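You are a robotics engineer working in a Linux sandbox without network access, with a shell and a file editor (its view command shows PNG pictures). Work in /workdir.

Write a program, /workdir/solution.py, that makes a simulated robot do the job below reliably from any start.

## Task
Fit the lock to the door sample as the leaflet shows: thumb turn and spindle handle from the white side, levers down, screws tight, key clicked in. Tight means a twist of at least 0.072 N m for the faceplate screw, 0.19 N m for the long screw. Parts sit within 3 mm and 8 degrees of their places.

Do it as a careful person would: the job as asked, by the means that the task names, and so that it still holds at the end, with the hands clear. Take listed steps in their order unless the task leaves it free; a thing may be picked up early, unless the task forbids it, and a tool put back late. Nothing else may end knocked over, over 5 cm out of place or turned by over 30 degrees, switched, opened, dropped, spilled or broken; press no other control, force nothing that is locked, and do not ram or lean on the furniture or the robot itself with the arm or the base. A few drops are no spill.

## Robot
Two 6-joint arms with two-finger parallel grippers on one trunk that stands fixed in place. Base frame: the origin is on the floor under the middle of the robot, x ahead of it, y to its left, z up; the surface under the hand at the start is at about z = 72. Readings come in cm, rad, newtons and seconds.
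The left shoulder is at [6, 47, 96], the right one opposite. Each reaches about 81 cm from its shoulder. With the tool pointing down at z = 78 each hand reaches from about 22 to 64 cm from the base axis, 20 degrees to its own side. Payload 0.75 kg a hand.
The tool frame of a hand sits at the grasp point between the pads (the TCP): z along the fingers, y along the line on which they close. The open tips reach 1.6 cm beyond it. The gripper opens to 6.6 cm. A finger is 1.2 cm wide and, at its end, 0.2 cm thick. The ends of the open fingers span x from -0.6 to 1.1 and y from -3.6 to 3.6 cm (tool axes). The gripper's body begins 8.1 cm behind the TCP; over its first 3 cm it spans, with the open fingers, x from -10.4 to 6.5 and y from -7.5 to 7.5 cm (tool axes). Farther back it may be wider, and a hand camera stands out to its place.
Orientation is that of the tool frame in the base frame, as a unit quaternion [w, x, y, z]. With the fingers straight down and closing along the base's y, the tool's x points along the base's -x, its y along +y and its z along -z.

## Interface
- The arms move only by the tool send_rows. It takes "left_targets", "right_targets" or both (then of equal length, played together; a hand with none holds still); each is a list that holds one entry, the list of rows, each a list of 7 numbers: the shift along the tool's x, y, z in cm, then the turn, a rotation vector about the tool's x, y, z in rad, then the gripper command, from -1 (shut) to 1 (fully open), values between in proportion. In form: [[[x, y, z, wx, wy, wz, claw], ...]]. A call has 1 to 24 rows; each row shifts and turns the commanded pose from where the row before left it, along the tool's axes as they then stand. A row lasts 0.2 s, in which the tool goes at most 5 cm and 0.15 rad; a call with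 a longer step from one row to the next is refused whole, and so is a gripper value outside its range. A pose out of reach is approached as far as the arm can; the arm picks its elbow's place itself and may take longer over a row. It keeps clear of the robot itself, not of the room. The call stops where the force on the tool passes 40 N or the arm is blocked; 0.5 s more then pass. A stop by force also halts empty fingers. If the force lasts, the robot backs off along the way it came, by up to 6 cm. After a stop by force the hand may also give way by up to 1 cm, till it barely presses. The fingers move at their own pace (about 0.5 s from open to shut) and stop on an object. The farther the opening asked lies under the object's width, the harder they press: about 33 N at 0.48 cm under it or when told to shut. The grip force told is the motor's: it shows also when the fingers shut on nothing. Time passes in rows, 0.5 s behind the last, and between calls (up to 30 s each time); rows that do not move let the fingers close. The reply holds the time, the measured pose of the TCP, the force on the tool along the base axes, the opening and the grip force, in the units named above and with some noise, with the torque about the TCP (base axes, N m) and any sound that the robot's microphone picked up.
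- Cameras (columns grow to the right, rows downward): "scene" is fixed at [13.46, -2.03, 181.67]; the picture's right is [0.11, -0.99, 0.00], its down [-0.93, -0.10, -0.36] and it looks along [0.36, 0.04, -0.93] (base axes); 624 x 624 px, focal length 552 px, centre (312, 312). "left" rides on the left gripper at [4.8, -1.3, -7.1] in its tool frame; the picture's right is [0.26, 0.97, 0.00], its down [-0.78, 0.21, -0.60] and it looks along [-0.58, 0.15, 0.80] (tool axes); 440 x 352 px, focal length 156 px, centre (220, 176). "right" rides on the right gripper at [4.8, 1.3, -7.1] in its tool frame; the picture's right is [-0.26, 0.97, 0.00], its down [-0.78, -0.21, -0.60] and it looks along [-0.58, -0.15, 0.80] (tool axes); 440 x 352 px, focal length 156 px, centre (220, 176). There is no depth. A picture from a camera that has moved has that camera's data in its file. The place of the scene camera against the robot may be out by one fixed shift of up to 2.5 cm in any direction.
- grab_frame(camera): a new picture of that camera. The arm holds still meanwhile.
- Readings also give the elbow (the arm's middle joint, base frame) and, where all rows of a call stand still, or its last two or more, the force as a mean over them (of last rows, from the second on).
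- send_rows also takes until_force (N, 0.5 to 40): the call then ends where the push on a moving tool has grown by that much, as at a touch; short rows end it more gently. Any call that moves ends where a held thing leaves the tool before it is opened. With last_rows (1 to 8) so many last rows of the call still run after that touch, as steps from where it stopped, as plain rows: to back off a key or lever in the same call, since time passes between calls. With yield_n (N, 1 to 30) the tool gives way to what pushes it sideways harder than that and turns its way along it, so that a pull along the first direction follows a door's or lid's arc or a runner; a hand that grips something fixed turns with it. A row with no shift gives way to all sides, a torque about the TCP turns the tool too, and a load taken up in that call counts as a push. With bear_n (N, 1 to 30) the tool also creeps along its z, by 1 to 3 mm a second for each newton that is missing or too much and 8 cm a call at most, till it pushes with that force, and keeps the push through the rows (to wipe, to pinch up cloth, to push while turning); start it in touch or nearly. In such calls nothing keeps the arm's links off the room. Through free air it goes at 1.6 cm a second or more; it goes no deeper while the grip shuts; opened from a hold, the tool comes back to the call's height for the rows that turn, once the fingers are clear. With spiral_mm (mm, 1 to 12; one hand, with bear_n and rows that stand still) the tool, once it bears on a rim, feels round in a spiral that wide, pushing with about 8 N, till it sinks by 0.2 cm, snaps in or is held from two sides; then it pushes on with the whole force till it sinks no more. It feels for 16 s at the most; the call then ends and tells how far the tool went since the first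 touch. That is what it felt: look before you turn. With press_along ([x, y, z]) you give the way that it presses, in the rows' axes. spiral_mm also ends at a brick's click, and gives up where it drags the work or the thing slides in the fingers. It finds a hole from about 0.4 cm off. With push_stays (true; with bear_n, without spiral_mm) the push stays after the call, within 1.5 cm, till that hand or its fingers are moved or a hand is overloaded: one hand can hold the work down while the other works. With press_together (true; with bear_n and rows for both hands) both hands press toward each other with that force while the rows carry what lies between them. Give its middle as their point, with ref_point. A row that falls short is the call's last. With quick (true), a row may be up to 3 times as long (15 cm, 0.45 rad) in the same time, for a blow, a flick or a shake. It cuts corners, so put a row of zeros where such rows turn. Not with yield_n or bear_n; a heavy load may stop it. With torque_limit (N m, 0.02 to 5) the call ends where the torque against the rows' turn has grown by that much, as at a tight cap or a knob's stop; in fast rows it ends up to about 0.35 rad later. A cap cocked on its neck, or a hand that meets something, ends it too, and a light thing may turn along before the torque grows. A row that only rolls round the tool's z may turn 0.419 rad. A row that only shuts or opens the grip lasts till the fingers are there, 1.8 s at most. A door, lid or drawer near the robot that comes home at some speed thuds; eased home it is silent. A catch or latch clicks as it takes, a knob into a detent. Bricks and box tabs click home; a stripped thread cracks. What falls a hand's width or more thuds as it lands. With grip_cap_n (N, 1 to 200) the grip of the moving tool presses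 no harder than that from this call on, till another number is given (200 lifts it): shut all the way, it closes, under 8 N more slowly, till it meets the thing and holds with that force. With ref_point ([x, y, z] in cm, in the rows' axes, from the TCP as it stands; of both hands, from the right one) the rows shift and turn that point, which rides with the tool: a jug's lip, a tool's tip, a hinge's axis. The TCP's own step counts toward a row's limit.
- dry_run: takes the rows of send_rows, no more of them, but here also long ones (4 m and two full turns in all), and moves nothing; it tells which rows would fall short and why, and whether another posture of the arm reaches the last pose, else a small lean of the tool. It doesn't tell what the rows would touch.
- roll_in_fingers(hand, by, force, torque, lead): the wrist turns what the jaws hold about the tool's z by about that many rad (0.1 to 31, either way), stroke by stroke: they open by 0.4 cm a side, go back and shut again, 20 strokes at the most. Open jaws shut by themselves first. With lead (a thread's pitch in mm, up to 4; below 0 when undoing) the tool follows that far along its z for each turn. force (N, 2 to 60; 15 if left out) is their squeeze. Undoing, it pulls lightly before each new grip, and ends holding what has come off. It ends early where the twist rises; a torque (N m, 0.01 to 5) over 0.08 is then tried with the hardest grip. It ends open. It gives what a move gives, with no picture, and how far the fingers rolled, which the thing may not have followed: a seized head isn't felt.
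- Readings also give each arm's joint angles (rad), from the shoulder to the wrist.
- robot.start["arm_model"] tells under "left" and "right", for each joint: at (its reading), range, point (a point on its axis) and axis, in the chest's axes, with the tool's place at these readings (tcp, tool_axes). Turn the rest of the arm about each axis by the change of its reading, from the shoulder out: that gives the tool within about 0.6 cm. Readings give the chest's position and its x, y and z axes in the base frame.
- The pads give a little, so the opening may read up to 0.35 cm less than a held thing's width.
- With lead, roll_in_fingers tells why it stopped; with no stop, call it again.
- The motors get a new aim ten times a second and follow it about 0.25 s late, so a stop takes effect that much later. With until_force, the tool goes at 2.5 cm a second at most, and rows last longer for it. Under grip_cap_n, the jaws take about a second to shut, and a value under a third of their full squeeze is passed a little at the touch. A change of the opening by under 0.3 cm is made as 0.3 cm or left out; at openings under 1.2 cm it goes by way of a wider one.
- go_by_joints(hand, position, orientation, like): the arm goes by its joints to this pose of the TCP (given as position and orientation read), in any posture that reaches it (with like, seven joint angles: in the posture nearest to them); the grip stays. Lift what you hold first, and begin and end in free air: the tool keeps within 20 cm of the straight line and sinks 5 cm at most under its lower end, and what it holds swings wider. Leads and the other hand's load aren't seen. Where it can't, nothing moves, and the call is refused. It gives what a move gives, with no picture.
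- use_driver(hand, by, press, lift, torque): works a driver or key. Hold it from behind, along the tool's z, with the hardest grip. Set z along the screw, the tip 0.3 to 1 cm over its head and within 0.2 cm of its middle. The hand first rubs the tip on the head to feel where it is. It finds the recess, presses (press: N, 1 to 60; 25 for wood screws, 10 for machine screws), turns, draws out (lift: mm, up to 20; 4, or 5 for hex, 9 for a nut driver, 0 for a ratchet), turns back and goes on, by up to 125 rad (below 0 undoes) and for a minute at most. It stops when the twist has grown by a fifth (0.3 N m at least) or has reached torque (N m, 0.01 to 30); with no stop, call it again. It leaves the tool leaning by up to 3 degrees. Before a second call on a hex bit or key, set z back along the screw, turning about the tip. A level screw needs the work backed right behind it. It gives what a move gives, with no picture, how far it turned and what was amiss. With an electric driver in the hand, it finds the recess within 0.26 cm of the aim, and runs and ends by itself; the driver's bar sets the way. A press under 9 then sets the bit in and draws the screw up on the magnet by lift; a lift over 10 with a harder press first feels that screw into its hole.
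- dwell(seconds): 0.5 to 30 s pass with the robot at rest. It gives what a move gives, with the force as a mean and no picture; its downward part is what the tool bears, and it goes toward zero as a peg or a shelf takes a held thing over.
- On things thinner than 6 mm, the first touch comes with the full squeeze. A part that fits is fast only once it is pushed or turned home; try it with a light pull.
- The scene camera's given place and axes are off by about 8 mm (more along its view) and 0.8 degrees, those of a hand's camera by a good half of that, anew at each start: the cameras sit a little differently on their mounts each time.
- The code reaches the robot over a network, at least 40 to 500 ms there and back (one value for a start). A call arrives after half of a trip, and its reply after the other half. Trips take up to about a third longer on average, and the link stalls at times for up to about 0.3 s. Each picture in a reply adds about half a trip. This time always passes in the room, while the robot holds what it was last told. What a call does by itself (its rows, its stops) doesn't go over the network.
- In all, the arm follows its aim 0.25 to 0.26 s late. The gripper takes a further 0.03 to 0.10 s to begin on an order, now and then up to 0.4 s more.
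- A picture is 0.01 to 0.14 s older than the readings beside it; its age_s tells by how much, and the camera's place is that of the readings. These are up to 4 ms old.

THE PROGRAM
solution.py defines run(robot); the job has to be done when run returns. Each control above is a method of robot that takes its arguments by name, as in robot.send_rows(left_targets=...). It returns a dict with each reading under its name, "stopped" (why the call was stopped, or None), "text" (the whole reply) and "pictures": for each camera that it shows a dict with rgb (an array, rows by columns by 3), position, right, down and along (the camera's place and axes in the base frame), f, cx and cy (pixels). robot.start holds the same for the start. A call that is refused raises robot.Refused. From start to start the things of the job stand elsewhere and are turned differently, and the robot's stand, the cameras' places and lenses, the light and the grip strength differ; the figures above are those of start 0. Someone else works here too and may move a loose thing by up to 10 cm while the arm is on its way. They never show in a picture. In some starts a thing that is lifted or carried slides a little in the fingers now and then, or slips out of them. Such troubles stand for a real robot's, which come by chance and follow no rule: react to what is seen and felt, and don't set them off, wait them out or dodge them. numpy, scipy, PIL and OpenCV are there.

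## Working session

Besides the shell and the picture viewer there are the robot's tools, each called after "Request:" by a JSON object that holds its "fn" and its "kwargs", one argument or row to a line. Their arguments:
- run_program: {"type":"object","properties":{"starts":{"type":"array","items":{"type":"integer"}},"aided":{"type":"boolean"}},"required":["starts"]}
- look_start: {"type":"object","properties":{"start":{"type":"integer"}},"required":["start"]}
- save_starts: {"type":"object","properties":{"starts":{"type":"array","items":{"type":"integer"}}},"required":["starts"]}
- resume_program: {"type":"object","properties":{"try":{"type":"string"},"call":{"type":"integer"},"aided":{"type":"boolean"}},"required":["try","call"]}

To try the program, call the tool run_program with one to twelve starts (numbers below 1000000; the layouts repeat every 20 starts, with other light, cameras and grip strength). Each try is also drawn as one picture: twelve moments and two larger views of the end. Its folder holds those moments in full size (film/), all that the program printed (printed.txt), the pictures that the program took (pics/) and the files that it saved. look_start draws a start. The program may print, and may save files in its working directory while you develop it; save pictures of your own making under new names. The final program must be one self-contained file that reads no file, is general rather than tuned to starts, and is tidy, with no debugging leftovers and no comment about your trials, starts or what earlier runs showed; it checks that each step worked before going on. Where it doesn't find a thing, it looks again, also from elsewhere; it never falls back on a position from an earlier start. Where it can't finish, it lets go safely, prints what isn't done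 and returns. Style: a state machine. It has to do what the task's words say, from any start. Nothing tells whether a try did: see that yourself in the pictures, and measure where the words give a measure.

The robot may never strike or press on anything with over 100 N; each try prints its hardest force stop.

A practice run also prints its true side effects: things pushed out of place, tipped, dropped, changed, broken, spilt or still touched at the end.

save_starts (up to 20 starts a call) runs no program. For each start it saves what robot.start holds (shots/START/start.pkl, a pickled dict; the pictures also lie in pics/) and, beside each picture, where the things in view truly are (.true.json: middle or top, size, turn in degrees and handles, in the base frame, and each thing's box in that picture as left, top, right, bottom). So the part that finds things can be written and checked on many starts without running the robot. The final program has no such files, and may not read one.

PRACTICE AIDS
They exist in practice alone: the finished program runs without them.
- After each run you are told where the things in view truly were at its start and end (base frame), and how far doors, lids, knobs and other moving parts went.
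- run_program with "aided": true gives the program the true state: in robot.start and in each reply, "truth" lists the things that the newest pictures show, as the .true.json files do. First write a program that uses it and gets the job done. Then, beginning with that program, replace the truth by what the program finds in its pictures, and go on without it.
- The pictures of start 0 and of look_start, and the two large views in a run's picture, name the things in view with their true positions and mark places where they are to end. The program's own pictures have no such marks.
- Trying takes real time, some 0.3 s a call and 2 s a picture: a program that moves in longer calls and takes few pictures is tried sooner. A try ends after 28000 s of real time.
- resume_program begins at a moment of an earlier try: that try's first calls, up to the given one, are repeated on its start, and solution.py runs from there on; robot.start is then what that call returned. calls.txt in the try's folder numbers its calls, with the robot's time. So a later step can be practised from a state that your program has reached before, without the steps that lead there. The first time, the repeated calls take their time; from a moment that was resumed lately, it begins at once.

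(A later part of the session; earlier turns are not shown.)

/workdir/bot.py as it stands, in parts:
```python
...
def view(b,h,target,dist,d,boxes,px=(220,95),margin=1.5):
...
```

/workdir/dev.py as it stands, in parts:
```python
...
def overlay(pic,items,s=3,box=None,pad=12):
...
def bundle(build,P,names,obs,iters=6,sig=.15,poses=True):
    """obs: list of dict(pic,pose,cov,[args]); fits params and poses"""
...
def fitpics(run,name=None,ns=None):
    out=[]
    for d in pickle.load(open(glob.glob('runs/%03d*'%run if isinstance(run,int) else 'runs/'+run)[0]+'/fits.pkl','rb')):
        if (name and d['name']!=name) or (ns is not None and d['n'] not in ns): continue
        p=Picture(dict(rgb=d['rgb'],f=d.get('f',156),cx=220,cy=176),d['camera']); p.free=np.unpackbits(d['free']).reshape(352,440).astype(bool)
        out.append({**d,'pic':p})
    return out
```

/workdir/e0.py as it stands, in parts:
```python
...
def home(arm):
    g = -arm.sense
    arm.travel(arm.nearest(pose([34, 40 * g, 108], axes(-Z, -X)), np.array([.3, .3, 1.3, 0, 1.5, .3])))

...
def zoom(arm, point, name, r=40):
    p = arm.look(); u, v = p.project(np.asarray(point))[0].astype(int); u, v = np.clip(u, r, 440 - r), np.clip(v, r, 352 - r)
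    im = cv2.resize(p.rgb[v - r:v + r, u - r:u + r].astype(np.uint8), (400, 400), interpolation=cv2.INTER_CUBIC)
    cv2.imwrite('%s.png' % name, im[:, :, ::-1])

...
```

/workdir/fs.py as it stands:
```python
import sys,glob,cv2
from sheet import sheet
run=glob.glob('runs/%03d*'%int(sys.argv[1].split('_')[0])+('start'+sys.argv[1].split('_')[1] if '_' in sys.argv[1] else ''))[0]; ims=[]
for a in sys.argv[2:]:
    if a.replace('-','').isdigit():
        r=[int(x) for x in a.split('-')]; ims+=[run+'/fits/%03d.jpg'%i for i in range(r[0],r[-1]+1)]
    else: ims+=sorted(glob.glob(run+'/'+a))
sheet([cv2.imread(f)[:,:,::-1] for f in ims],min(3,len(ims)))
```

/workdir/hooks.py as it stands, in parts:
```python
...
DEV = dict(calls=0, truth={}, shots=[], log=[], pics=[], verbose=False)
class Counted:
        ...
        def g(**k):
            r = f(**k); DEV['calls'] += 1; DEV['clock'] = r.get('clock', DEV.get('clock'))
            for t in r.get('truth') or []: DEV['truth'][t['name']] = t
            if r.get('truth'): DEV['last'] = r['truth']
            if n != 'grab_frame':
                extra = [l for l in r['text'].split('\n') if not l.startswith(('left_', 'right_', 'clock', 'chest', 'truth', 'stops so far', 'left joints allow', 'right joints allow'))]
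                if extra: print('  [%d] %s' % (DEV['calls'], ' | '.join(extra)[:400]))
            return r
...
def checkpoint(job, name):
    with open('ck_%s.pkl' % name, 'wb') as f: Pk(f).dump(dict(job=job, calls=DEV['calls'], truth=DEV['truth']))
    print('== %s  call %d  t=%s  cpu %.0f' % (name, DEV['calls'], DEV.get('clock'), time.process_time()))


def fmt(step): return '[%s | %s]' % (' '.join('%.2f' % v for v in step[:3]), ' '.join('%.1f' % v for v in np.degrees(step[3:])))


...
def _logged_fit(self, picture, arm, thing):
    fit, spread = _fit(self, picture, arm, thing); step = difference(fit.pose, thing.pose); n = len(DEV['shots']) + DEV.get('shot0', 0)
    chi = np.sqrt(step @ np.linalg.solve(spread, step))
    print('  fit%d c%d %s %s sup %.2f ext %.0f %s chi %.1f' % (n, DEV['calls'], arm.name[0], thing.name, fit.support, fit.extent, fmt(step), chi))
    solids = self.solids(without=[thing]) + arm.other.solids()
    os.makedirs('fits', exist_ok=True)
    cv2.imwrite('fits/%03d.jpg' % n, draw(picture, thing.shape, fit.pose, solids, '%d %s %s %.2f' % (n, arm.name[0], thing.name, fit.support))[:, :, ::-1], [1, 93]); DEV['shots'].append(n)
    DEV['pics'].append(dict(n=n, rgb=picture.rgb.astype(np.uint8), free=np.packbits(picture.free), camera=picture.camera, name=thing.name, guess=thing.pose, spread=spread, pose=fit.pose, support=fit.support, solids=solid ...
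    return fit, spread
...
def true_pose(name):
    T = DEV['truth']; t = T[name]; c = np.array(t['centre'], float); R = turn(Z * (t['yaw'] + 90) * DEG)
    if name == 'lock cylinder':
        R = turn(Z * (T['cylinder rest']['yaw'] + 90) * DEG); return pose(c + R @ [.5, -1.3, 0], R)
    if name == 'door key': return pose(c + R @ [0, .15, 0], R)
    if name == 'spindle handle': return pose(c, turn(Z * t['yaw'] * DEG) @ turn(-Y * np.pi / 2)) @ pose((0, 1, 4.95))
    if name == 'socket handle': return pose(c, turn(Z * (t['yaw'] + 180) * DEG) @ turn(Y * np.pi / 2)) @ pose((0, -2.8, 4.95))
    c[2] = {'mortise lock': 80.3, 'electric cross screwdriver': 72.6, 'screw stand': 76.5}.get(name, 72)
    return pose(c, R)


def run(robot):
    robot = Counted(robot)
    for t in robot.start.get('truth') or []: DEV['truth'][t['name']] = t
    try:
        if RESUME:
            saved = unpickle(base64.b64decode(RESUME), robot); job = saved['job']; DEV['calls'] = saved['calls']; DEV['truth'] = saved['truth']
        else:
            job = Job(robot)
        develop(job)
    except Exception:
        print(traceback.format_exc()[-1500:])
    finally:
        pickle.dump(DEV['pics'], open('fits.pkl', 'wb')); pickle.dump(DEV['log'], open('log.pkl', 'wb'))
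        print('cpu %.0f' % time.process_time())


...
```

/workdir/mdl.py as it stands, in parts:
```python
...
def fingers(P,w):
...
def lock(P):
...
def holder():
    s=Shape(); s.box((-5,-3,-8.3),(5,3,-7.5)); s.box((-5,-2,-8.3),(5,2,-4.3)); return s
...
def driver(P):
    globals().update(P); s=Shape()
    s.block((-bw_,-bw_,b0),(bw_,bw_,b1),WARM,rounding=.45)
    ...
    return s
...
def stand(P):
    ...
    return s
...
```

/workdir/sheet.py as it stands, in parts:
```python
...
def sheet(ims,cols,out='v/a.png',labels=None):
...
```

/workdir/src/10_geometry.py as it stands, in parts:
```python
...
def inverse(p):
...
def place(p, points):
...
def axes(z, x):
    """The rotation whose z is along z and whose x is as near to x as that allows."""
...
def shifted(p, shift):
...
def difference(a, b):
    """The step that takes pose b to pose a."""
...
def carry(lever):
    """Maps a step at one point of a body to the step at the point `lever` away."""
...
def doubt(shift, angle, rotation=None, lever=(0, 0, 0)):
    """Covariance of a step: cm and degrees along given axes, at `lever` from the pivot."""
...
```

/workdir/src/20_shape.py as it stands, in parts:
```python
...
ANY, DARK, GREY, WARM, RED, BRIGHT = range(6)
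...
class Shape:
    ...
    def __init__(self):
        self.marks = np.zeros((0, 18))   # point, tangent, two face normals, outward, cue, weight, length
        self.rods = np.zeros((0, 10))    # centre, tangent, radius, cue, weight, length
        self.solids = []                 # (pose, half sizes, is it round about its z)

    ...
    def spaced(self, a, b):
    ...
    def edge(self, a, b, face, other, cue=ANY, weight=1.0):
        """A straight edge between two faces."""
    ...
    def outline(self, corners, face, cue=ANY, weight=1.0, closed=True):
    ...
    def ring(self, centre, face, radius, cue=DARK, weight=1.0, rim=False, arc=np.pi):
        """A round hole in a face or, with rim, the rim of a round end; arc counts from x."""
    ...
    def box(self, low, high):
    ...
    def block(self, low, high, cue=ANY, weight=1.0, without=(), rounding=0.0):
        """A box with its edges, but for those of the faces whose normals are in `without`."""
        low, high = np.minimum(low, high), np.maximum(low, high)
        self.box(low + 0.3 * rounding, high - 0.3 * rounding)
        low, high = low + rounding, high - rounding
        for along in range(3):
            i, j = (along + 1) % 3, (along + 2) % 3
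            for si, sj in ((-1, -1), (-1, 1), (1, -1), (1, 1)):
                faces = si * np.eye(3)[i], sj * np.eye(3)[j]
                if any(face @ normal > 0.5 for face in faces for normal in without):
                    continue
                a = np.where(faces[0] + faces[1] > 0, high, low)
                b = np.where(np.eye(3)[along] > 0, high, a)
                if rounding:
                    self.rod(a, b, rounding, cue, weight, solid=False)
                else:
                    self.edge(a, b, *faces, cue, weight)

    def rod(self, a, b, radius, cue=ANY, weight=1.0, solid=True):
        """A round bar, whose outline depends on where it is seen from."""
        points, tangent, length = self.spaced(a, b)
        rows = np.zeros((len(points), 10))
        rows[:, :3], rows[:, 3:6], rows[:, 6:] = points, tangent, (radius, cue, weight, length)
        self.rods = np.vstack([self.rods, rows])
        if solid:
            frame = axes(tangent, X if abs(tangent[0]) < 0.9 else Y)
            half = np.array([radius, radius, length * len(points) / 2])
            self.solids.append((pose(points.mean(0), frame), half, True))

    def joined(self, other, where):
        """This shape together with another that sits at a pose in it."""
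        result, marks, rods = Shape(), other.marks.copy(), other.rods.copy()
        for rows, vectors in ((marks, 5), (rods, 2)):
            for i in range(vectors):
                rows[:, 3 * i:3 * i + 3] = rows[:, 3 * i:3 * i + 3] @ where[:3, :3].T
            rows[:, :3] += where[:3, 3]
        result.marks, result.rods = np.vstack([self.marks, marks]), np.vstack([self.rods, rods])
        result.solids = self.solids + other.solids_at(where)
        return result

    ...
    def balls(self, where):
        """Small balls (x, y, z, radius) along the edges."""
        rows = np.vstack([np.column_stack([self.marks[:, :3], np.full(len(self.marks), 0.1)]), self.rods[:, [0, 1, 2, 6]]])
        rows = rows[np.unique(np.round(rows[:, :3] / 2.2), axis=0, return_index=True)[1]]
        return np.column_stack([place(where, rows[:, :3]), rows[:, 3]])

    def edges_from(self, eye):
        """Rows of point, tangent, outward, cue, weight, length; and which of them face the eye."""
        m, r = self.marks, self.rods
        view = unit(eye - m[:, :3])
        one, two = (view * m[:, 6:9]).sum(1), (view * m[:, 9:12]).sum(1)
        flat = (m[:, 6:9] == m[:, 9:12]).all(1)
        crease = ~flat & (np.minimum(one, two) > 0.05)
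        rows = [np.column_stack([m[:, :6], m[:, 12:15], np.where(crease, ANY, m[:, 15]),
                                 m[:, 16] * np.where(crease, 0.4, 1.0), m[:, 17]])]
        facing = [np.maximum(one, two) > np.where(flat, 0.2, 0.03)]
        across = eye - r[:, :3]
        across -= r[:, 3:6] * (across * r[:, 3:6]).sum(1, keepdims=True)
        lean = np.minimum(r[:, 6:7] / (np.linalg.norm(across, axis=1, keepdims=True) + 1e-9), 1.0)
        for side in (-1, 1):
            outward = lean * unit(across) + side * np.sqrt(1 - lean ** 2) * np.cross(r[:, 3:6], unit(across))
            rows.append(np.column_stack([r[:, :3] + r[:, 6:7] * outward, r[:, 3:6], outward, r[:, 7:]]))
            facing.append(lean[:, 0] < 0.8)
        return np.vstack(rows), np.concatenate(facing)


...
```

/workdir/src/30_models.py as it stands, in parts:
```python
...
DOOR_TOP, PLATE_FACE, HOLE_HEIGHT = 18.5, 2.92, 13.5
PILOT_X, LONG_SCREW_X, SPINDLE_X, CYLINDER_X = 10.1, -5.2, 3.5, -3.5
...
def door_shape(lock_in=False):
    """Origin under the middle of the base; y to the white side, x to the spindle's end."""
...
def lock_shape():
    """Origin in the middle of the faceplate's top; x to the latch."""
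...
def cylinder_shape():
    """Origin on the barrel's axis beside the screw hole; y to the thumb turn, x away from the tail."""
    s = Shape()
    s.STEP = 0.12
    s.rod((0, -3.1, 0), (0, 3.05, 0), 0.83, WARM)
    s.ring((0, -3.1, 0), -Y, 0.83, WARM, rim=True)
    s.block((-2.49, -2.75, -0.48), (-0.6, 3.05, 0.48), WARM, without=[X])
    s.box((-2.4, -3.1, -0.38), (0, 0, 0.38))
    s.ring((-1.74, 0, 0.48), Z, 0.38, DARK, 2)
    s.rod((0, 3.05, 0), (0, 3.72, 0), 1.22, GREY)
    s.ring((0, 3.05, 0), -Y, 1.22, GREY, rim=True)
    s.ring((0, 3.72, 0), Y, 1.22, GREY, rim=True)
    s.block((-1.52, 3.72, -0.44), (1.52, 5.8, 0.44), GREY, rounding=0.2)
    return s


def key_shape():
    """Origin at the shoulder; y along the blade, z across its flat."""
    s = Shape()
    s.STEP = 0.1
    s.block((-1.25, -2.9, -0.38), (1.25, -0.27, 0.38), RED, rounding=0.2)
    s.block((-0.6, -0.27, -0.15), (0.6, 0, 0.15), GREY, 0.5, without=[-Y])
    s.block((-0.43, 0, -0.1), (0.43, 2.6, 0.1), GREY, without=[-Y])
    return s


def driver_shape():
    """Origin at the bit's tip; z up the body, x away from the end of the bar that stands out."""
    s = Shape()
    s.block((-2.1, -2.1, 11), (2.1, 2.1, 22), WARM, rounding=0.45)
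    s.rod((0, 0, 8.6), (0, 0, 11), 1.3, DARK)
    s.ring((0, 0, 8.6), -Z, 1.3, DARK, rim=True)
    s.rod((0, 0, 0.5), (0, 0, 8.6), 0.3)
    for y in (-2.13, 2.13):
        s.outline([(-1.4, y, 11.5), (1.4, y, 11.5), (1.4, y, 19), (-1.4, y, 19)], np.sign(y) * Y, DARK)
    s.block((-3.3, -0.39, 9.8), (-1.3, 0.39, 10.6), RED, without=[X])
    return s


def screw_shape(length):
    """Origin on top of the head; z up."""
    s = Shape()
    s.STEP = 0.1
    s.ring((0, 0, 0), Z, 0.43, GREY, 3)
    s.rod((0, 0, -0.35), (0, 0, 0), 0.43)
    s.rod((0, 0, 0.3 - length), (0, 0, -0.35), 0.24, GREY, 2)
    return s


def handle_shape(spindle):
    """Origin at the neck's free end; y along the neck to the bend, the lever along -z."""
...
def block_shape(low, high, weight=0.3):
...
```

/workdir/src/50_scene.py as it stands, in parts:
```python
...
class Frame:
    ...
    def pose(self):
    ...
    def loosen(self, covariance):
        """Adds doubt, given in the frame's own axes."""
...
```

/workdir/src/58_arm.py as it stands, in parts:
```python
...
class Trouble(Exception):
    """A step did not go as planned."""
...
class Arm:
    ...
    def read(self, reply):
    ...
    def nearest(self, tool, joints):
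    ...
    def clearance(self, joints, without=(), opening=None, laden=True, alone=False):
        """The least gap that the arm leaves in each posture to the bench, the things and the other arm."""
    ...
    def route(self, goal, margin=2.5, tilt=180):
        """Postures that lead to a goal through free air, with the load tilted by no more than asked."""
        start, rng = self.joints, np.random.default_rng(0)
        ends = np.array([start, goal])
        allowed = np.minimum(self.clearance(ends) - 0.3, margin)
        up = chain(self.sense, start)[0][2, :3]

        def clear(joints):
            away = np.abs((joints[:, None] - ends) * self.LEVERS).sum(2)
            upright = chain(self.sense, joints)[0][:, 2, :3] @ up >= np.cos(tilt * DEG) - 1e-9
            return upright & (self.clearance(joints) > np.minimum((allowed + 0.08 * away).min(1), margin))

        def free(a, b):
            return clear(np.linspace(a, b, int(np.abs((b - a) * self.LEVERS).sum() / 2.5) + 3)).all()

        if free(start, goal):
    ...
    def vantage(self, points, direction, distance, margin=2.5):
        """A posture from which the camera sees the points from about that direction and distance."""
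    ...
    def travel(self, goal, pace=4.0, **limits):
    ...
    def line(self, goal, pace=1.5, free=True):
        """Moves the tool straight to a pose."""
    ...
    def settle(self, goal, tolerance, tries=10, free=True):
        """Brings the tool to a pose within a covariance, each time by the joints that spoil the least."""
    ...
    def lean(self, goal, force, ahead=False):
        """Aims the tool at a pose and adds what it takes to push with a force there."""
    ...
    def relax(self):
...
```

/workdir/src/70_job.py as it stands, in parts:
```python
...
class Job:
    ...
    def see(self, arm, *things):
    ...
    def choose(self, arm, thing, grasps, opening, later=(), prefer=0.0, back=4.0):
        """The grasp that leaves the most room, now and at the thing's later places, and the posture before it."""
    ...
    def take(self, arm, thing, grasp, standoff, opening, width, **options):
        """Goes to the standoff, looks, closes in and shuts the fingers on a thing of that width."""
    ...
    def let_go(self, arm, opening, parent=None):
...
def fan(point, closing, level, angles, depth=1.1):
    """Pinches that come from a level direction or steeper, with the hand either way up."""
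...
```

```bash
cd /workdir && sed -i "s/DEV\['pics'\].append(dict(n=n, /DEV['pics'].append(dict(n=n, f=picture.f, /" hooks.py && cat > t_b.py <<'EOF'
from dev import *
def cyl(P):
    s = Shape(); s.STEP = 0.12; g=P.get
    s.rod((0, g('nose'), 0), (0, g('c0'), 0), g('r'), WARM)
    s.ring((0, g('tip'), 0), -Y, g('rt'), WARM, rim=True)
    s.block((g('tail'), g('nose'), -g('h')), (-0.6, g('c0'), g('h')), WARM, without=[X])
    s.edge((g('tailt'), g('tip'), g('ht')), (-.7, g('tip'), g('ht')), -Y, Z, WARM); s.edge((g('tailt'), g('tip'), -g('ht')), (-.7, g('tip'), -g('ht')), -Y, -Z, WARM)
    s.edge((g('tailt'), g('tip'), -g('ht')), (g('tailt'), g('tip'), g('ht')), -Y, -X, WARM)
    s.box((-2.4, -3.1, -0.38), (0, 0, 0.38))
    s.ring((g('hx'), 0, g('h')), Z, g('hr'), DARK, 2)
    s.rod((0, g('c0'), 0), (0, g('c1'), 0), g('rc'), GREY)
    s.ring((0, g('c0'), 0), -Y, g('rc'), GREY, rim=True)
    s.ring((0, g('c1'), 0), Y, g('rc'), GREY, rim=True)
    s.block((-g('tw'), g('t0'), -g('th')), (g('tw'), g('t1'), g('th')), GREY, rounding=0.2)
    return s
P=dict(nose=-2.75,c0=3.05,r=.83,tip=-3.1,rt=.75,tail=-2.49,h=.48,tailt=-2.4,ht=.38,hx=-1.74,hr=.33,c1=3.72,rc=1.22,tw=1.52,t0=3.8,th=.58,t1=5.8)
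obs=[dict(pic=d['pic'],pose=d['pose'],cov=doubt(.15,.7)) for d in fitpics(33,'cylinder')]
P=bundle(cyl,P,[k for k in P if k not in('tw',)],obs,10,sig=.08)
ims=[overlay(o['pic'],[(cyl(P),o['pose'])],430) for o in obs]
def key(P):
    s = Shape(); s.STEP = 0.1; g=P.get
    s.block((-1.25, g('b'), -g('h')), (1.25, g('f'), g('h')), RED, rounding=0.2)
    s.block((-g('sw'), g('f'), -g('sh')), (g('sw'), 0, g('sh')), GREY, 0.5, without=[-Y])
    s.block((-g('bw'), 0, -g('bh')), (g('bw'), g('l'), g('bh')), GREY, without=[-Y])
    return s
P=dict(b=-2.9,h=.38,f=-.27,sw=.6,sh=.15,bw=.43,bh=.1,l=2.6)
obs=[dict(pic=d['pic'],pose=d['pose'],cov=doubt(.15,.7)) for d in fitpics(33,'key')]
P=bundle(key,P,list(P),obs,10,sig=.08)
ims+=[overlay(o['pic'],[(key(P),o['pose'])],430) for o in obs]
sheet(ims,3)
EOF
python3 t_b.py
```

```text
nose=-2.747(0.029) c0=2.974(0.023) r=0.747(0.015) tip=-3.085(0.029) rt=0.766(0.039) tail=-2.467(0.018) h=0.472(0.006) tailt=-2.425(0.040) ht=0.416(0.032) hx=-1.746(0.022) hr=0.349(0.011) c1=3.708(0.028) rc=1.257(0.013) t0=3.745(0.028) th=0.479(0.007) t1=5.845(0.034)
support [0.66 0.55 0.72]
b=-2.921(0.024) h=0.367(0.008) f=-0.270(0.080) sw=0.625(0.063) sh=0.114(0.035) bw=0.452(0.018) bh=0.022(0.010) l=2.616(0.037)
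support [0.68 0.64 0.67]
```

View /workdir/v/a.png

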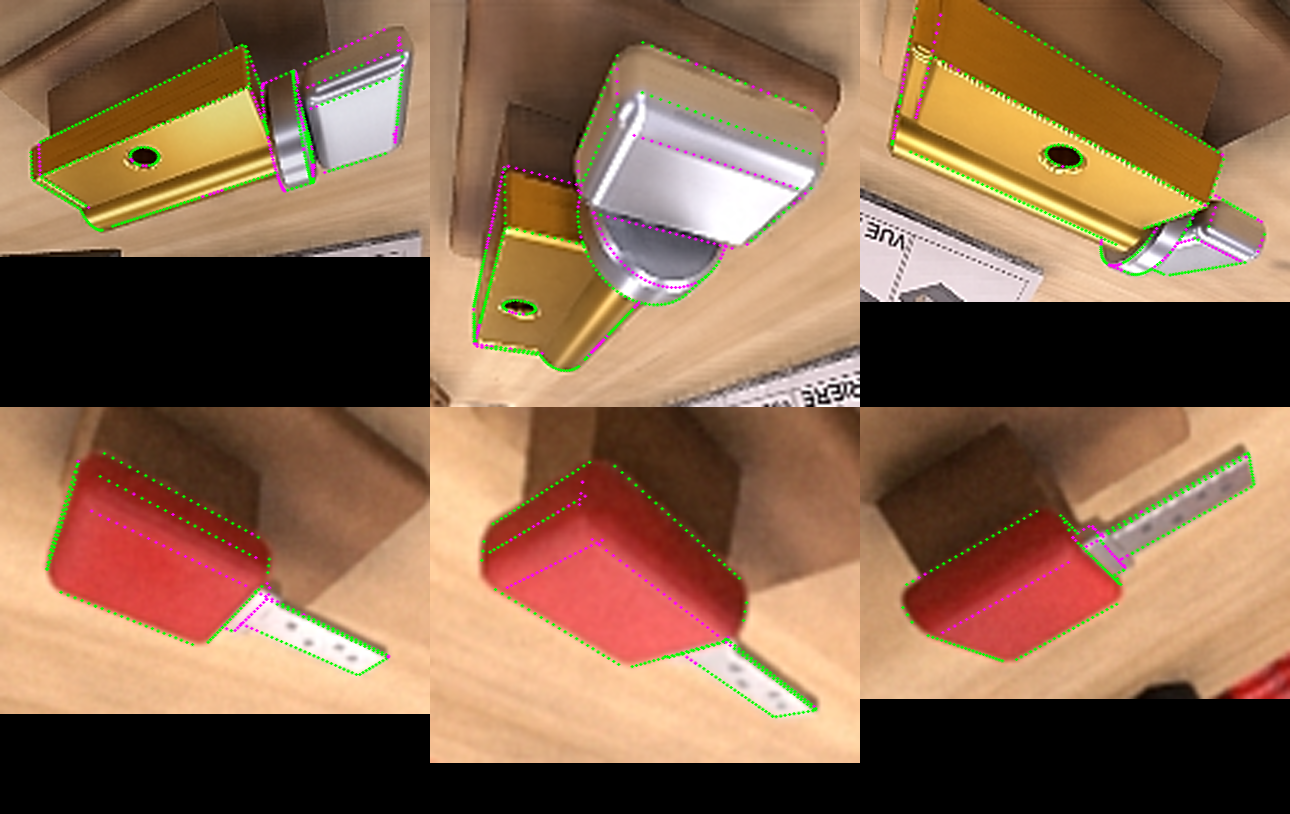

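```bash
cd /workdir && python3 - <<'EOF'
import re
p='src/20_shape.py'; s=open(p).read()
s=s.replace("""        self.rods = np.zeros((0, 10))    # centre, tangent, radius, cue, weight, length""","""        self.rods = np.zeros((0, 16))    # centre, tangent, two face normals, radius, cue, weight, length""")
s=s.replace("self.rod(a, b, rounding, cue, weight, solid=False)","self.rod(a, b, rounding, cue, weight, faces)")
s=s.replace('''    def rod(self, a, b, radius, cue=ANY, weight=1.0, solid=True):
        """A round bar, whose outline depends on where it is seen from."""
        points, tangent, length = self.spaced(a, b)
        rows = np.zeros((len(points), 10))
        rows[:, :3], rows[:, 3:6], rows[:, 6:] = points, tangent, (radius, cue, weight, length)
        self.rods = np.vstack([self.rods, rows])
        if solid:
''','''    def rod(self, a, b, radius, cue=ANY, weight=1.0, faces=None):
        """A round bar, or a rounded edge between two faces; its outline depends on the view."""
        points, tangent, length = self.spaced(a, b)
        rows = np.zeros((len(points), 16))
        rows[:, :3], rows[:, 3:6], rows[:, 12:] = points, tangent, (radius, cue, weight, length)
        rows[:, 6:12] = np.ravel(faces) if faces else 0
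        self.rods = np.vstack([self.rods, rows])
        if not faces:
''')
s=s.replace("((marks, 5), (rods, 2))","((marks, 5), (rods, 4))").replace("self.rods[:, [0, 1, 2, 6]]","self.rods[:, [0, 1, 2, 12]]")
s=s.replace("lean = np.minimum(r[:, 6:7] /","lean = np.minimum(r[:, 12:13] /")
s=s.replace("""            rows.append(np.column_stack([r[:, :3] + r[:, 6:7] * outward, r[:, 3:6], outward, r[:, 7:]]))
            facing.append(lean[:, 0] < 0.8)""","""            rows.append(np.column_stack([r[:, :3] + r[:, 12:13] * outward, r[:, 3:6], outward, r[:, 13:]]))
            within = np.minimum((outward * r[:, 6:9]).sum(1), (outward * r[:, 9:12]).sum(1)) >= 0
            facing.append(within & (lean[:, 0] < 0.8))""")
open(p,'w').write(s)
EOF
sed -i "s/^P=dict(nose.*/P=dict(nose=-2.75,c0=3.0,r=.83,tip=-3.1,rt=.75,tail=-2.49,h=.48,tailt=-2.4,ht=.38,hx=-1.74,hr=.35,c1=3.7,rc=1.25,tw=1.5,t0=3.7,th=.5,t1=5.9)/" t_b.py; python3 t_b.py
```

```text
nose=-2.734(0.028) c0=2.950(0.023) r=0.735(0.015) tip=-3.049(0.029) rt=0.777(0.039) tail=-2.409(0.020) h=0.466(0.006) tailt=-2.398(0.039) ht=0.434(0.032) hx=-1.703(0.023) hr=0.344(0.011) c1=3.652(0.028) rc=1.236(0.014) t0=3.730(0.032) th=0.447(0.013) t1=5.890(0.034)
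support [0.71 0.57 0.76]
b=-2.906(0.025) h=0.359(0.011) f=-0.270(0.080) sw=0.623(0.062) sh=0.111(0.034) bw=0.447(0.018) bh=0.023(0.010) l=2.615(0.039)
support [0.81 0.86 0.77]
```

View /workdir/v/a.png

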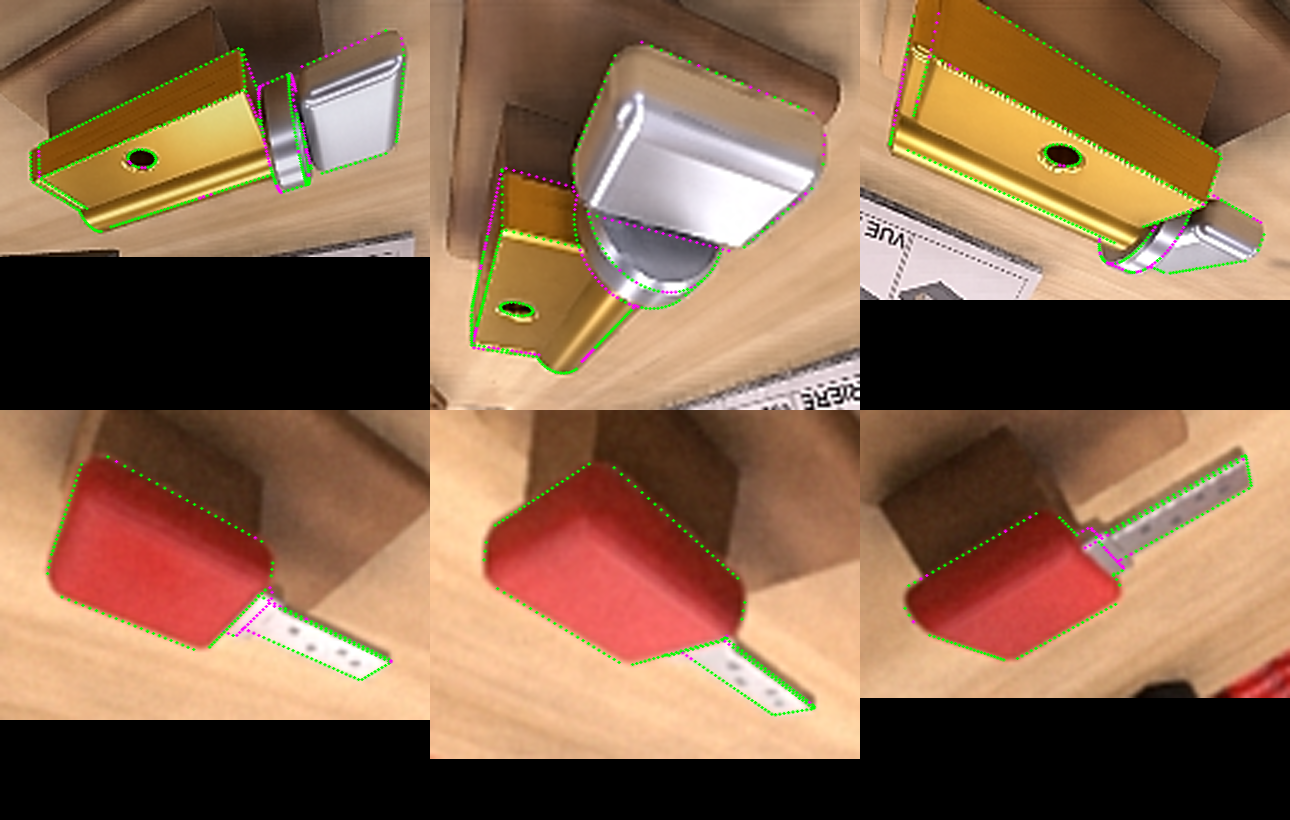

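```bash
cd /workdir && python3 - <<'EOF'
p='src/30_models.py'; s=open(p).read()
a=s.index("    s.rod((0, -3.1, 0), (0, 3.05, 0)"); b=s.index("def key_shape")
s=s[:a]+'''    s.rod((0, -2.75, 0), (0, 3.0, 0), 0.79, WARM)
    s.ring((0, -3.1, 0), -Y, 0.76, WARM, rim=True, arc=2.5)
    s.block((-2.47, -2.75, -0.48), (-0.6, 3.0, 0.48), WARM, without=[X])
    s.box((-2.4, -3.1, -0.4), (0.6, 0, 0.4))
    s.ring((-1.73, 0, 0.48), Z, 0.35, DARK, 2)
    s.rod((0, 3.0, 0), (0, 3.7, 0), 1.24, GREY, 0.5)
    s.ring((0, 3.0, 0), -Y, 1.24, GREY, 0.5, rim=True)
    s.ring((0, 3.7, 0), Y, 1.24, GREY, 0.5, rim=True)
    s.block((-1.5, 3.72, -0.47), (1.5, 5.88, 0.47), GREY, 0.7, rounding=0.2)
    return s


'''+s[b:]
a=s.index("    s.block((-1.25, -2.9, -0.38)"); b=s.index("def driver_shape")
s=s[:a]+'''    s.block((-1.25, -2.9, -0.37), (1.25, -0.27, 0.37), RED, rounding=0.2)
    s.box((-0.44, -0.27, -0.11), (0.44, 2.6, 0.11))
    for z in (-0.11, 0.11):
        s.outline([(-0.44, 0.1, z), (-0.44, 2.6, z), (0.44, 2.6, z), (0.44, 0.1, z)], np.sign(z) * Z, GREY, 1.5, False)
    return s


'''+s[b:]
s=s.replace("""    s.rod((0, 0, 0.3 - length), (0, 0, -0.35), 0.24, GREY, 2)
""","""    s.rod((0, 0, 0.05 - length), (0, 0, -0.35), 0.23, GREY, 2)
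    s.ring((0, 0, -length), -Z, 0.21, GREY, 1, rim=True)
""")
open(p,'w').write(s)
p='hooks.py'; s=open(p).read()
s=s.replace("DEV['truth'] = saved['truth']\n","DEV['truth'] = saved['truth']; reshape(job)\n")
open(p,'w').write(s)
p='src/58_arm.py'; s=open(p).read()
s=s.replace("""        allowed = np.minimum(self.clearance(ends) - 0.3, margin)
""","""        allowed = np.minimum(self.clearance(ends) - 0.3, margin)
        if allowed[1] < -1:
            raise Trouble(f"something is in the {self.name} arm's way")
""")
open(p,'w').write(s)
EOF
cat >> e0.py <<'EOF'

def reshape(job):
    job.door.shape = door_shape(job.lock.parent is job.door); job.lock.shape = lock_shape(); job.cylinder.shape = cylinder_shape(); job.key.shape = key_shape()
    job.driver.shape = driver_shape(); job.spindle.shape = handle_shape(True); job.socket.shape = handle_shape(False); job.fingers.shape = Shape()
    job.holder.shape = block_shape((-5, -3, 0), (5, 3, 4)); job.block.shape = block_shape((-3.5, -5.25, 0), (3.5, 5.25, 7)); job.stand.shape = block_shape((-2, -6, -4.5), (2, 6, 0))
    for s, l in zip(job.screws, (2.4, 2.4, 5.8)): s.shape = screw_shape(l)

def TT(*words):
    return [(t['centre'], t['yaw'], t.get('tilt')) for t in DEV['last'] if any(w in t['name'] for w in words)]

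def align(job, arm, eye, seat, way, tip, h, tol=.05):
    thing = arm.load
    job.see(eye, job.door, thing); job.see(arm, job.door, thing)
    at = lambda h: job.door.pose @ pose(-h * way) @ seat @ inverse(thing.local)
    frame = axes(job.door.pose[:3, :3] @ way, X)
    t = doubt([tol, tol, .15], [1, 1, 1], frame, arm.tool.pose[:3, 3] - place(thing.pose, tip)); c = DEV['calls']
    arm.line(at(h)); ok = arm.settle(at(h), t)
    miss = lambda h: fmt(carry(place(thing.pose, tip) - arm.tool.pose[:3, 3]) @ difference(arm.tool.pose, at(h)))
    print('align', h, ok, DEV['calls'] - c, miss(h))
    return at, miss
EOF
cat > e9.py <<'EOF'
def develop(job):
    arm, eye, door, cyl, key = job.left, job.right, job.door, job.cylinder, job.key
    seat = pose((CYLINDER_X, 0, HOLE_HEIGHT)); at = lambda h: door.pose @ pose(h * Y) @ seat
    grasp, standoff = job.choose(arm, cyl, fan((0, 4.8, 0), X, -Y, (25, 30, 35, 40, 50), 1.0), 4.6, [at(7.5), at(0)]); print(grasp[:3].ravel(), standoff)
    job.take(arm, cyl, grasp, standoff, 4.6, 3.0); print('w', arm.opening)
    cyl.loosen(doubt(.08, [4, 1.5, 1.5], lever=(0, -4.8, 0)))
    arm.line(shifted(arm.tool.pose, 3 * Z), free=False); job.see(arm, cyl)
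    arm.travel(arm.nearest(at(8.5) @ inverse(cyl.local), arm.joints), pace=3)
    pts = place(at(7), [(0, -3, 0), (0, 5, 0), (-2.5, -3, 0), (0, -5, 0), (7, -4, 0)])
    eye.travel(eye.vantage(pts, [.8, -.2, -.55], 12))
    checkpoint(job, 'cylheld')
    tip = (-.8, -3.1, 0)
    for h in (7.2, 6.4):
        at, miss = align(job, arm, eye, seat, -Y, tip, h)
    zoom(eye, place(cyl.pose, tip), 'a0', 60); zoom(arm, place(cyl.pose, tip), 'a1', 60)
    checkpoint(job, 'cylover')
    for h in (6.1, 5.8, 5.5, 5.1, 4.6):
        arm.lean(at(h), np.zeros(3), ahead=True); print(h, miss(h), arm.force)
    zoom(eye, place(cyl.pose, tip), 'a2', 60); print(TT('cylinder', 'door s'))
EOF
python3 mk.py e9.py runs/033_start0/ck_seen.pkl
```

```text
['== seen  call 79  t=166.6  cpu 4\n']
```

Request:
{"fn": "resume_program", "kwargs": {
  "try": "033_start0",
  "call": 79,
  "aided": true
}}

```text
start 0: the program ran to its end; ended at 206 s after 31 calls; force stops 0; side effects: wj cylinder is still touched; picture: runs/034_start0/film.png
truly, at the start (base frame, cm): mortise lock middle [51.9, 18.2, 77.5], turned -72.0 degrees; lock cylinder middle [58.0, 41.4, 74.5], turned -154.0 degrees; spindle handle middle [43.4, 37.2, 72.9], turned 12.0 degrees; socket handle middle [35.9, -19.5, 72.9], turned 26.0 degrees; door key middle [68.4, -18.6, 74.4], turned -98.0 degrees; door sample middle [52.0, 0.0, 81.2], turned -90.0 degrees; lock holder middle [51.9, 18.2, 74.0], turned -72.0 degrees; screw stand middle [49.0, -37.5, 74.2], turned -57.0 degrees; electric cross screwdriver middle [68.3, -35.5, 87.9], turned -77.0 degrees
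truly, at the end (base frame, cm): mortise lock middle [51.9, 0.1, 87.7], turned -90.0 degrees; lock cylinder middle [48.1, 6.1, 85.5], turned 15.0 degrees; spindle handle middle [43.4, 37.2, 72.9], turned 12.0 degrees; socket handle middle [35.9, -19.5, 72.9], turned 26.0 degrees; door key middle [68.4, -18.6, 74.4], turned -98.0 degrees; door sample middle [52.0, 0.0, 81.2], turned -90.0 degrees; lock holder middle [51.8, 18.3, 74.0], turned -72.0 degrees; cylinder rest middle [58.5, 40.4, 73.0], turned -87.0 degrees; leaflet middle [80.3, 26.9, 85.3], turned -96.0 degrees; key rest middle [68.3, -18.7, 73.0], turned -98.0 degrees
truly, parts that move: way bar (green end pushed in: it drives in; red: o slides from -5 (shut) to 5 (open) mm: 5 at the start, 5 to 5 on the way, 5 at the end
[ 0.   -1.   -0.    0.   -0.77  0.   -0.64  5.71  0.64  0.   -0.77  0.54] [-0.27  0.95  1.17  0.75  1.29  1.02]
  fit0 c83 l cylinder sup 0.70 ext 123 [-0.36 -0.07 -0.02 | -0.1 0.2 -0.2] chi 2.9
  fit1 c85 l cylinder sup 0.72 ext 139 [-0.01 -0.02 -0.01 | 0.0 0.0 -0.1] chi 0.5
w 3.15
  fit2 c89 l cylinder sup 0.67 ext 149 [0.04 0.00 0.01 | -0.4 1.3 -0.7] chi 1.4
== cylheld  call 91  t=191.0  cpu 2
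  fit3 c92 r door sup 0.87 ext 90 [-0.04 -0.18 0.06 | -0.1 0.0 -0.2] chi 1.7
  fit4 c92 r cylinder sup 0.66 ext 120 [-0.02 0.02 -0.00 | 0.2 -0.8 -0.0] chi 1.0
  fit5 c93 l door sup 0.92 ext 217 [0.18 0.00 -0.02 | 0.0 -0.1 0.2] chi 2.0
  fit6 c93 l cylinder sup 0.73 ext 149 [-0.00 0.00 -0.00 | 0.1 0.3 -0.1] chi 0.7
align 7.2 True 4 [-0.03 0.09 -0.02 | -0.1 0.3 0.0]
  fit7 c98 r door sup 0.89 ext 81 [-0.01 0.01 -0.01 | 0.0 0.0 -0.0] chi 0.5
  fit8 c98 r cylinder sup 0.72 ext 128 [0.06 0.06 0.03 | 0.1 -0.6 0.0] chi 1.9
  fit9 c99 l door sup 0.88 ext 291 [0.01 0.02 0.01 | 0.0 0.0 -0.0] chi 0.7
  fit10 c99 l cylinder sup 0.74 ext 149 [-0.00 -0.00 -0.00 | 0.0 0.1 -0.1] chi 0.5
align 6.4 True 3 [-0.01 0.07 -0.02 | 0.1 0.4 0.4]
== cylover  call 104  t=200.9  cpu 5
6.1 [0.13 0.01 0.06 | -0.0 -0.1 0.1] [-6.7  3.6  0.3]
5.8 [0.05 0.09 -0.06 | 0.1 -0.1 0.0] [-7.1  4.8 -0.2]
5.5 [0.08 0.07 -0.07 | 0.1 -0.1 0.1] [-6.4  4.1  0.1]
5.1 [0.02 0.04 -0.10 | 0.0 -0.1 0.1] [-7.2  3.9  1. ]
4.6 [0.06 0.08 -0.09 | 0.1 -0.1 0.1] [-6.6  4.6  0.6]
[([48.1, 6.1, 85.5], 15.0, 90), ([52.0, 0.0, 81.2], -90.0, 0), ([58.5, 40.4, 73.0], -87.0, 0)]
cpu 5
```

```bash
cd /workdir && python3 fs.py 34 'a?.png' 7-10 2 1
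```

```text
(no output)
```

View /workdir/v/a.png

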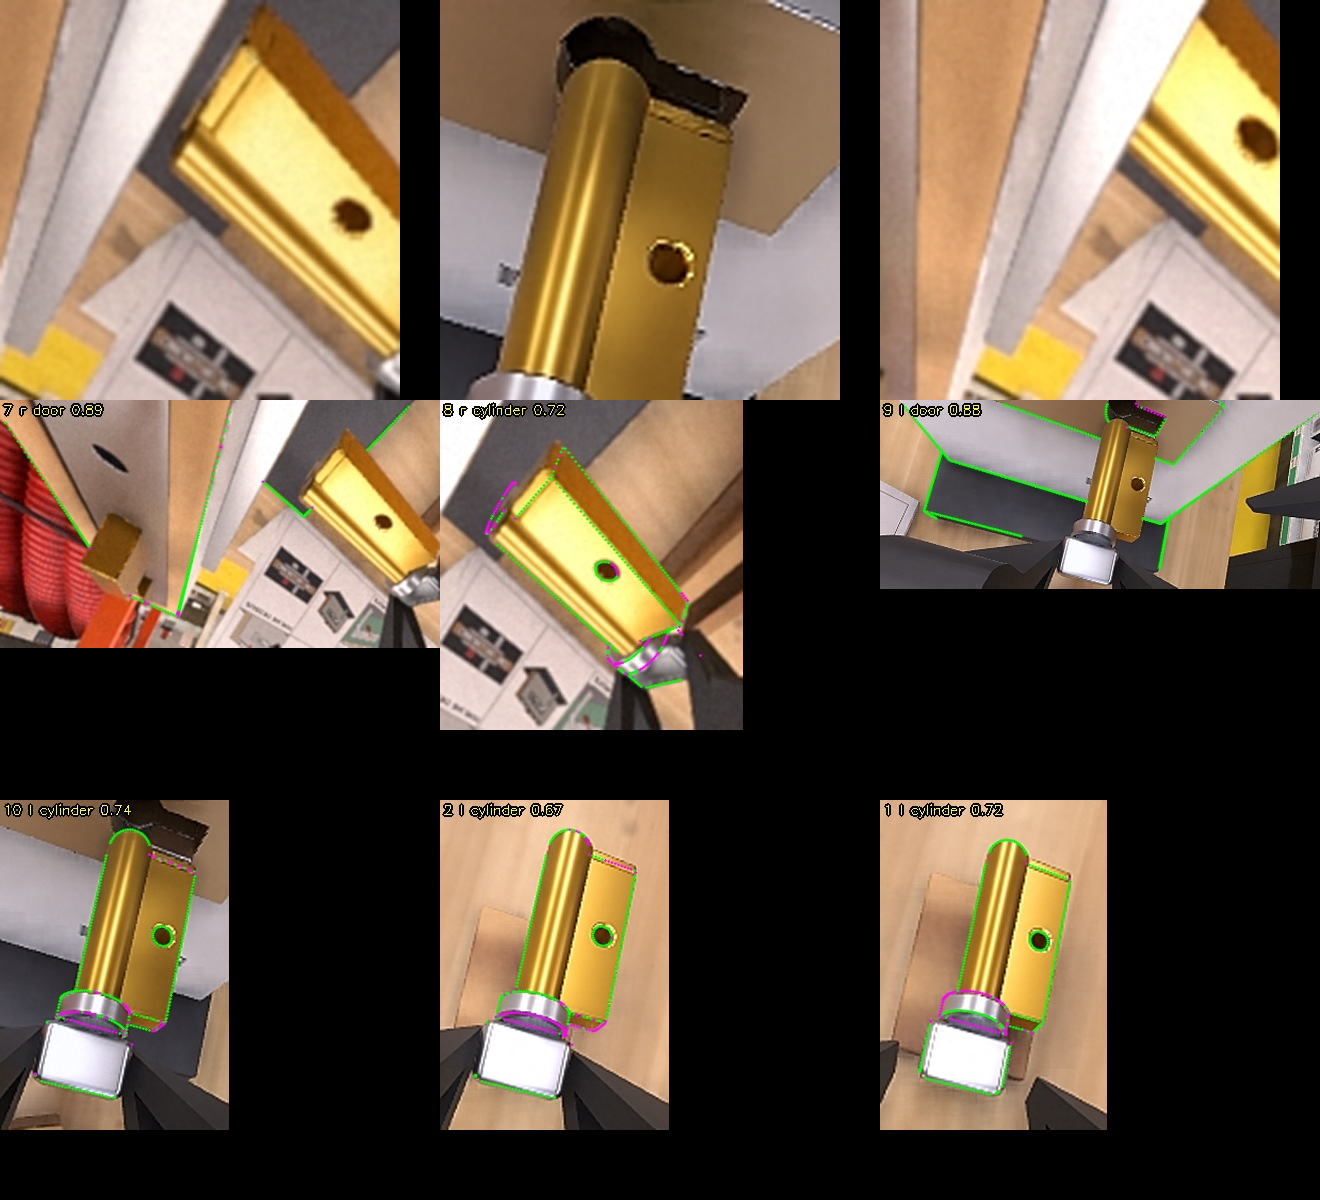

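```bash
cd /workdir && cat > e10.py <<'EOF'
def develop(job):
    arm, eye, door, cyl, key = job.left, job.right, job.door, job.cylinder, job.key
    seat = pose((CYLINDER_X, 0, HOLE_HEIGHT)); tip = (-.8, -3.1, 0)
    at = lambda h: door.pose @ pose(h * Y) @ seat @ inverse(cyl.local)
    miss = lambda h: fmt(carry(place(cyl.pose, tip) - arm.tool.pose[:3, 3]) @ difference(arm.tool.pose, at(h)))
    for h in (5.6, 4.6, 3.8, 3.2, 2.6, 2, 1.4, .8, .3, 0):
        arm.lean(at(h), np.zeros(3), ahead=True); print(h, miss(h), arm.force)
    for f in (3, 6, 9):
        arm.lean(at(0), -f * Y, ahead=True); print(f, miss(0), arm.force)
        job.see(eye, door); print(TT('lock cylinder', 'door s'))
    arm.relax(); job.let_go(arm, 4.6, door); arm.line(arm.tool.pose @ pose(-4 * Z)); cyl.loosen(doubt(.1, 1))
    job.see(arm, door, cyl); print(fmt(difference(cyl.local, seat)))
    home(eye)
    pts = place(door.pose @ seat, [(0, -3, 0), (2, -3, 2), (-3, -3, -2)])
    for i, d in enumerate(([0, 1, -.1], [.5, .7, -.4])):
        eye.travel(eye.vantage(pts, d, 10)); job.see(eye, door, cyl); zoom(eye, pts[0], 'a%d' % i, 40)
    print(TT('lock cylinder', 'door s'))
    checkpoint(job, 'cylin')
EOF
python3 mk.py e10.py runs/034_start0/ck_cylover.pkl
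```

```text
['== cylover  call 104  t=200.9  cpu 5\n']
```

Request:
{"fn": "resume_program", "kwargs": {
  "try": "034_start0",
  "call": 104,
  "aided": true
}}

```text
start 0: the program ran to its end; ended at 235 s after 24 calls; force stops 1, the hardest at 42 N; side effects: wj door is still touched; picture: runs/035_start0/film.png
truly, at the start (base frame, cm): mortise lock middle [51.9, 18.2, 77.5], turned -72.0 degrees; lock cylinder middle [58.0, 41.4, 74.5], turned -154.0 degrees; spindle handle middle [43.4, 37.2, 72.9], turned 12.0 degrees; socket handle middle [35.9, -19.5, 72.9], turned 26.0 degrees; door key middle [68.4, -18.6, 74.4], turned -98.0 degrees; door sample middle [52.0, 0.0, 81.2], turned -90.0 degrees; lock holder middle [51.9, 18.2, 74.0], turned -72.0 degrees; screw stand middle [49.0, -37.5, 74.2], turned -57.0 degrees; electric cross screwdriver middle [68.3, -35.5, 87.9], turned -77.0 degrees
truly, at the end (base frame, cm): mortise lock middle [51.6, -3.5, 87.7], turned -81.0 degrees; lock cylinder middle [47.4, 6.4, 74.2], turned -59.0 degrees; spindle handle middle [43.4, 37.2, 72.9], turned 12.0 degrees; socket handle middle [35.9, -19.5, 72.9], turned 26.0 degrees; door key middle [68.4, -18.6, 74.4], turned -98.0 degrees; door sample middle [51.7, -3.5, 81.2], turned -81.0 degrees; lock holder middle [51.8, 18.3, 74.0], turned -72.0 degrees; key rest middle [68.3, -18.7, 73.0], turned -98.0 degrees; screw stand middle [49.0, -37.5, 74.2], turned -57.0 degrees; cylinder rest middle [58.5, 40.4, 73.0], turned -87.0 degrees; leaflet middle [80.3, 26.9, 85.3], turned -96.0 degrees; electric cross screwdriver middle [68.3, -35.5, 87.9], turned -77.0 degrees; way bar (green end pushed in: it drives in; red: o middle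 [67.8, -35.6, 82.8], slid to 0.5 (shut -0.5, open 0.5); tool block middle [68.4, -35.5, 75.5], turned -77.0 degrees
truly, parts that move: way bar (green end pushed in: it drives in; red: o slides from -5 (shut) to 5 (open) mm: 5 at the start, 5 to 5 on the way, 5 at the end
 0.4 -0.2 0.2] [-8.2  6.3  0.4]
4.6 [0.89 1.43 -0.45 | 1.0 -0.4 0.4] [-9.8 12.   2.3]
3.8 [1.32 2.19 -0.64 | 1.3 -0.6 0.7] [-12.2  17.    2.4]
3.2 [1.79 2.79 -0.89 | 1.6 -0.9 0.9] [-12.9  18.    2.5]
2.6 [2.09 3.38 -1.06 | 2.0 -1.1 1.0] [-15.1  21.7   1.9]
2 [2.42 3.91 -1.28 | 2.2 -1.2 1.2] [-12.4  21.1   1.5]
1.4 [2.75 4.11 -1.22 | 1.9 -1.3 1.5] [-13.8  22.9   0.9]
0.8 [2.59 3.22 -1.12 | 1.6 -0.2 2.7] [-8.  15.2 -0.6]
0.3 [2.62 3.67 -1.11 | 1.7 -0.4 2.2] [-14.   22.2   1.2]
0 [2.70 3.94 -1.37 | 1.9 -0.5 1.9] [-14.8  23.3   0. ]
3 [2.68 3.76 -1.22 | 1.7 0.4 2.7] [ 0.1 16.4 -5.1]
  fit0 c116 r door sup 0.28 ext 77 [0.01 0.01 -0.00 | -0.0 -0.0 0.0] chi 0.7
[([50.4, 5.5, 84.4], 81.0, 93), ([52.0, -1.9, 81.4], -87.0, 1)]
6 [1.02 1.45 -0.73 | 0.3 1.3 1.9] [ 4.  10.4 -4.6]
  fit1 c118 r door sup 0.28 ext 81 [-0.00 -0.01 0.01 | 0.0 -0.0 -0.0] chi 0.8
[([49.0, 3.2, 84.5], 97.0, 96), ([51.4, -4.0, 81.2], -81.0, 0)]
9 [1.00 1.43 -0.73 | 0.3 1.3 1.9] [ 5.5 14.2 -5.3]
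  fit2 c120 r door sup 0.29 ext 83 [-0.00 -0.01 0.01 | 0.0 0.0 0.0] chi 0.9
[([48.9, 3.2, 84.5], 97.0, 96), ([51.4, -4.0, 81.3], -81.0, 0)]
  fit3 c124 l door sup 0.11 ext 437 [0.13 -0.05 0.00 | -0.0 0.0 0.2] chi 1.8
  fit4 c124 l cylinder sup 0.15 ext 57 [0.04 0.06 -0.02 | -0.1 -0.0 -0.3] chi 0.7
[0.84 1.48 -0.74 | 0.4 1.5 1.9]
  [127] stopped in row 10 (right hand): the force on the tool passed its limit at 42 N (the readings are from after the stop); the commanded pose is now the measured one
Traceback (most recent call last):
  File "solution.py", line 1367, in run
    develop(job)
    ~~~~~~~^^^^^
  File "solution.py", line 1494, in develop
    eye.travel(eye.vantage(pts, d, 10)); job.see(eye, door, cyl); zoom(eye, pts[0], 'a%d' % i, 40)
    ~~~~~~~~~~^^^^^^^^^^^^^^^^^^^^^^^^^
  File "solution.py", line 1109, in travel
    self.follow(self.route(goal, **limits), pace)
    ~~~~~~~~~~~^^^^^^^^^^^^^^^^^^^^^^^^^^^^^^^^^^
  File "solution.py", line 1377, in _logged_follow
    before = self.joints; _follow(self, targets, *a, **k)
                          ~~~~~~~^^^^^^^^^^^^^^^^^^^^^^^^
  File "solution.py", line 1104, in follow
    self.send(self.rows_to(aims, pace))
    ~~~~~~~~~^^^^^^^^^^^^^^^^^^^^^^^^^^
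  File "solution.py", line 1075, in send
    raise Trouble(reply["stopped"] or f"the {self.name} arm fell short")
<run_path>.Trouble: stopped in row 10 (right hand): the force on the tool passed its limit at 42 N (the readings are from after the stop); the commanded pose is now the measured one

cpu 2
```

```bash
cd /workdir && head -5 runs/035_start0/printed.txt
```

```text
5.6 [0.29 0.42 -0.06 | 0.4 -0.2 0.2] [-8.2  6.3  0.4]
4.6 [0.89 1.43 -0.45 | 1.0 -0.4 0.4] [-9.8 12.   2.3]
3.8 [1.32 2.19 -0.64 | 1.3 -0.6 0.7] [-12.2  17.    2.4]
3.2 [1.79 2.79 -0.89 | 1.6 -0.9 0.9] [-12.9  18.    2.5]
2.6 [2.09 3.38 -1.06 | 2.0 -1.1 1.0] [-15.1  21.7   1.9]
```

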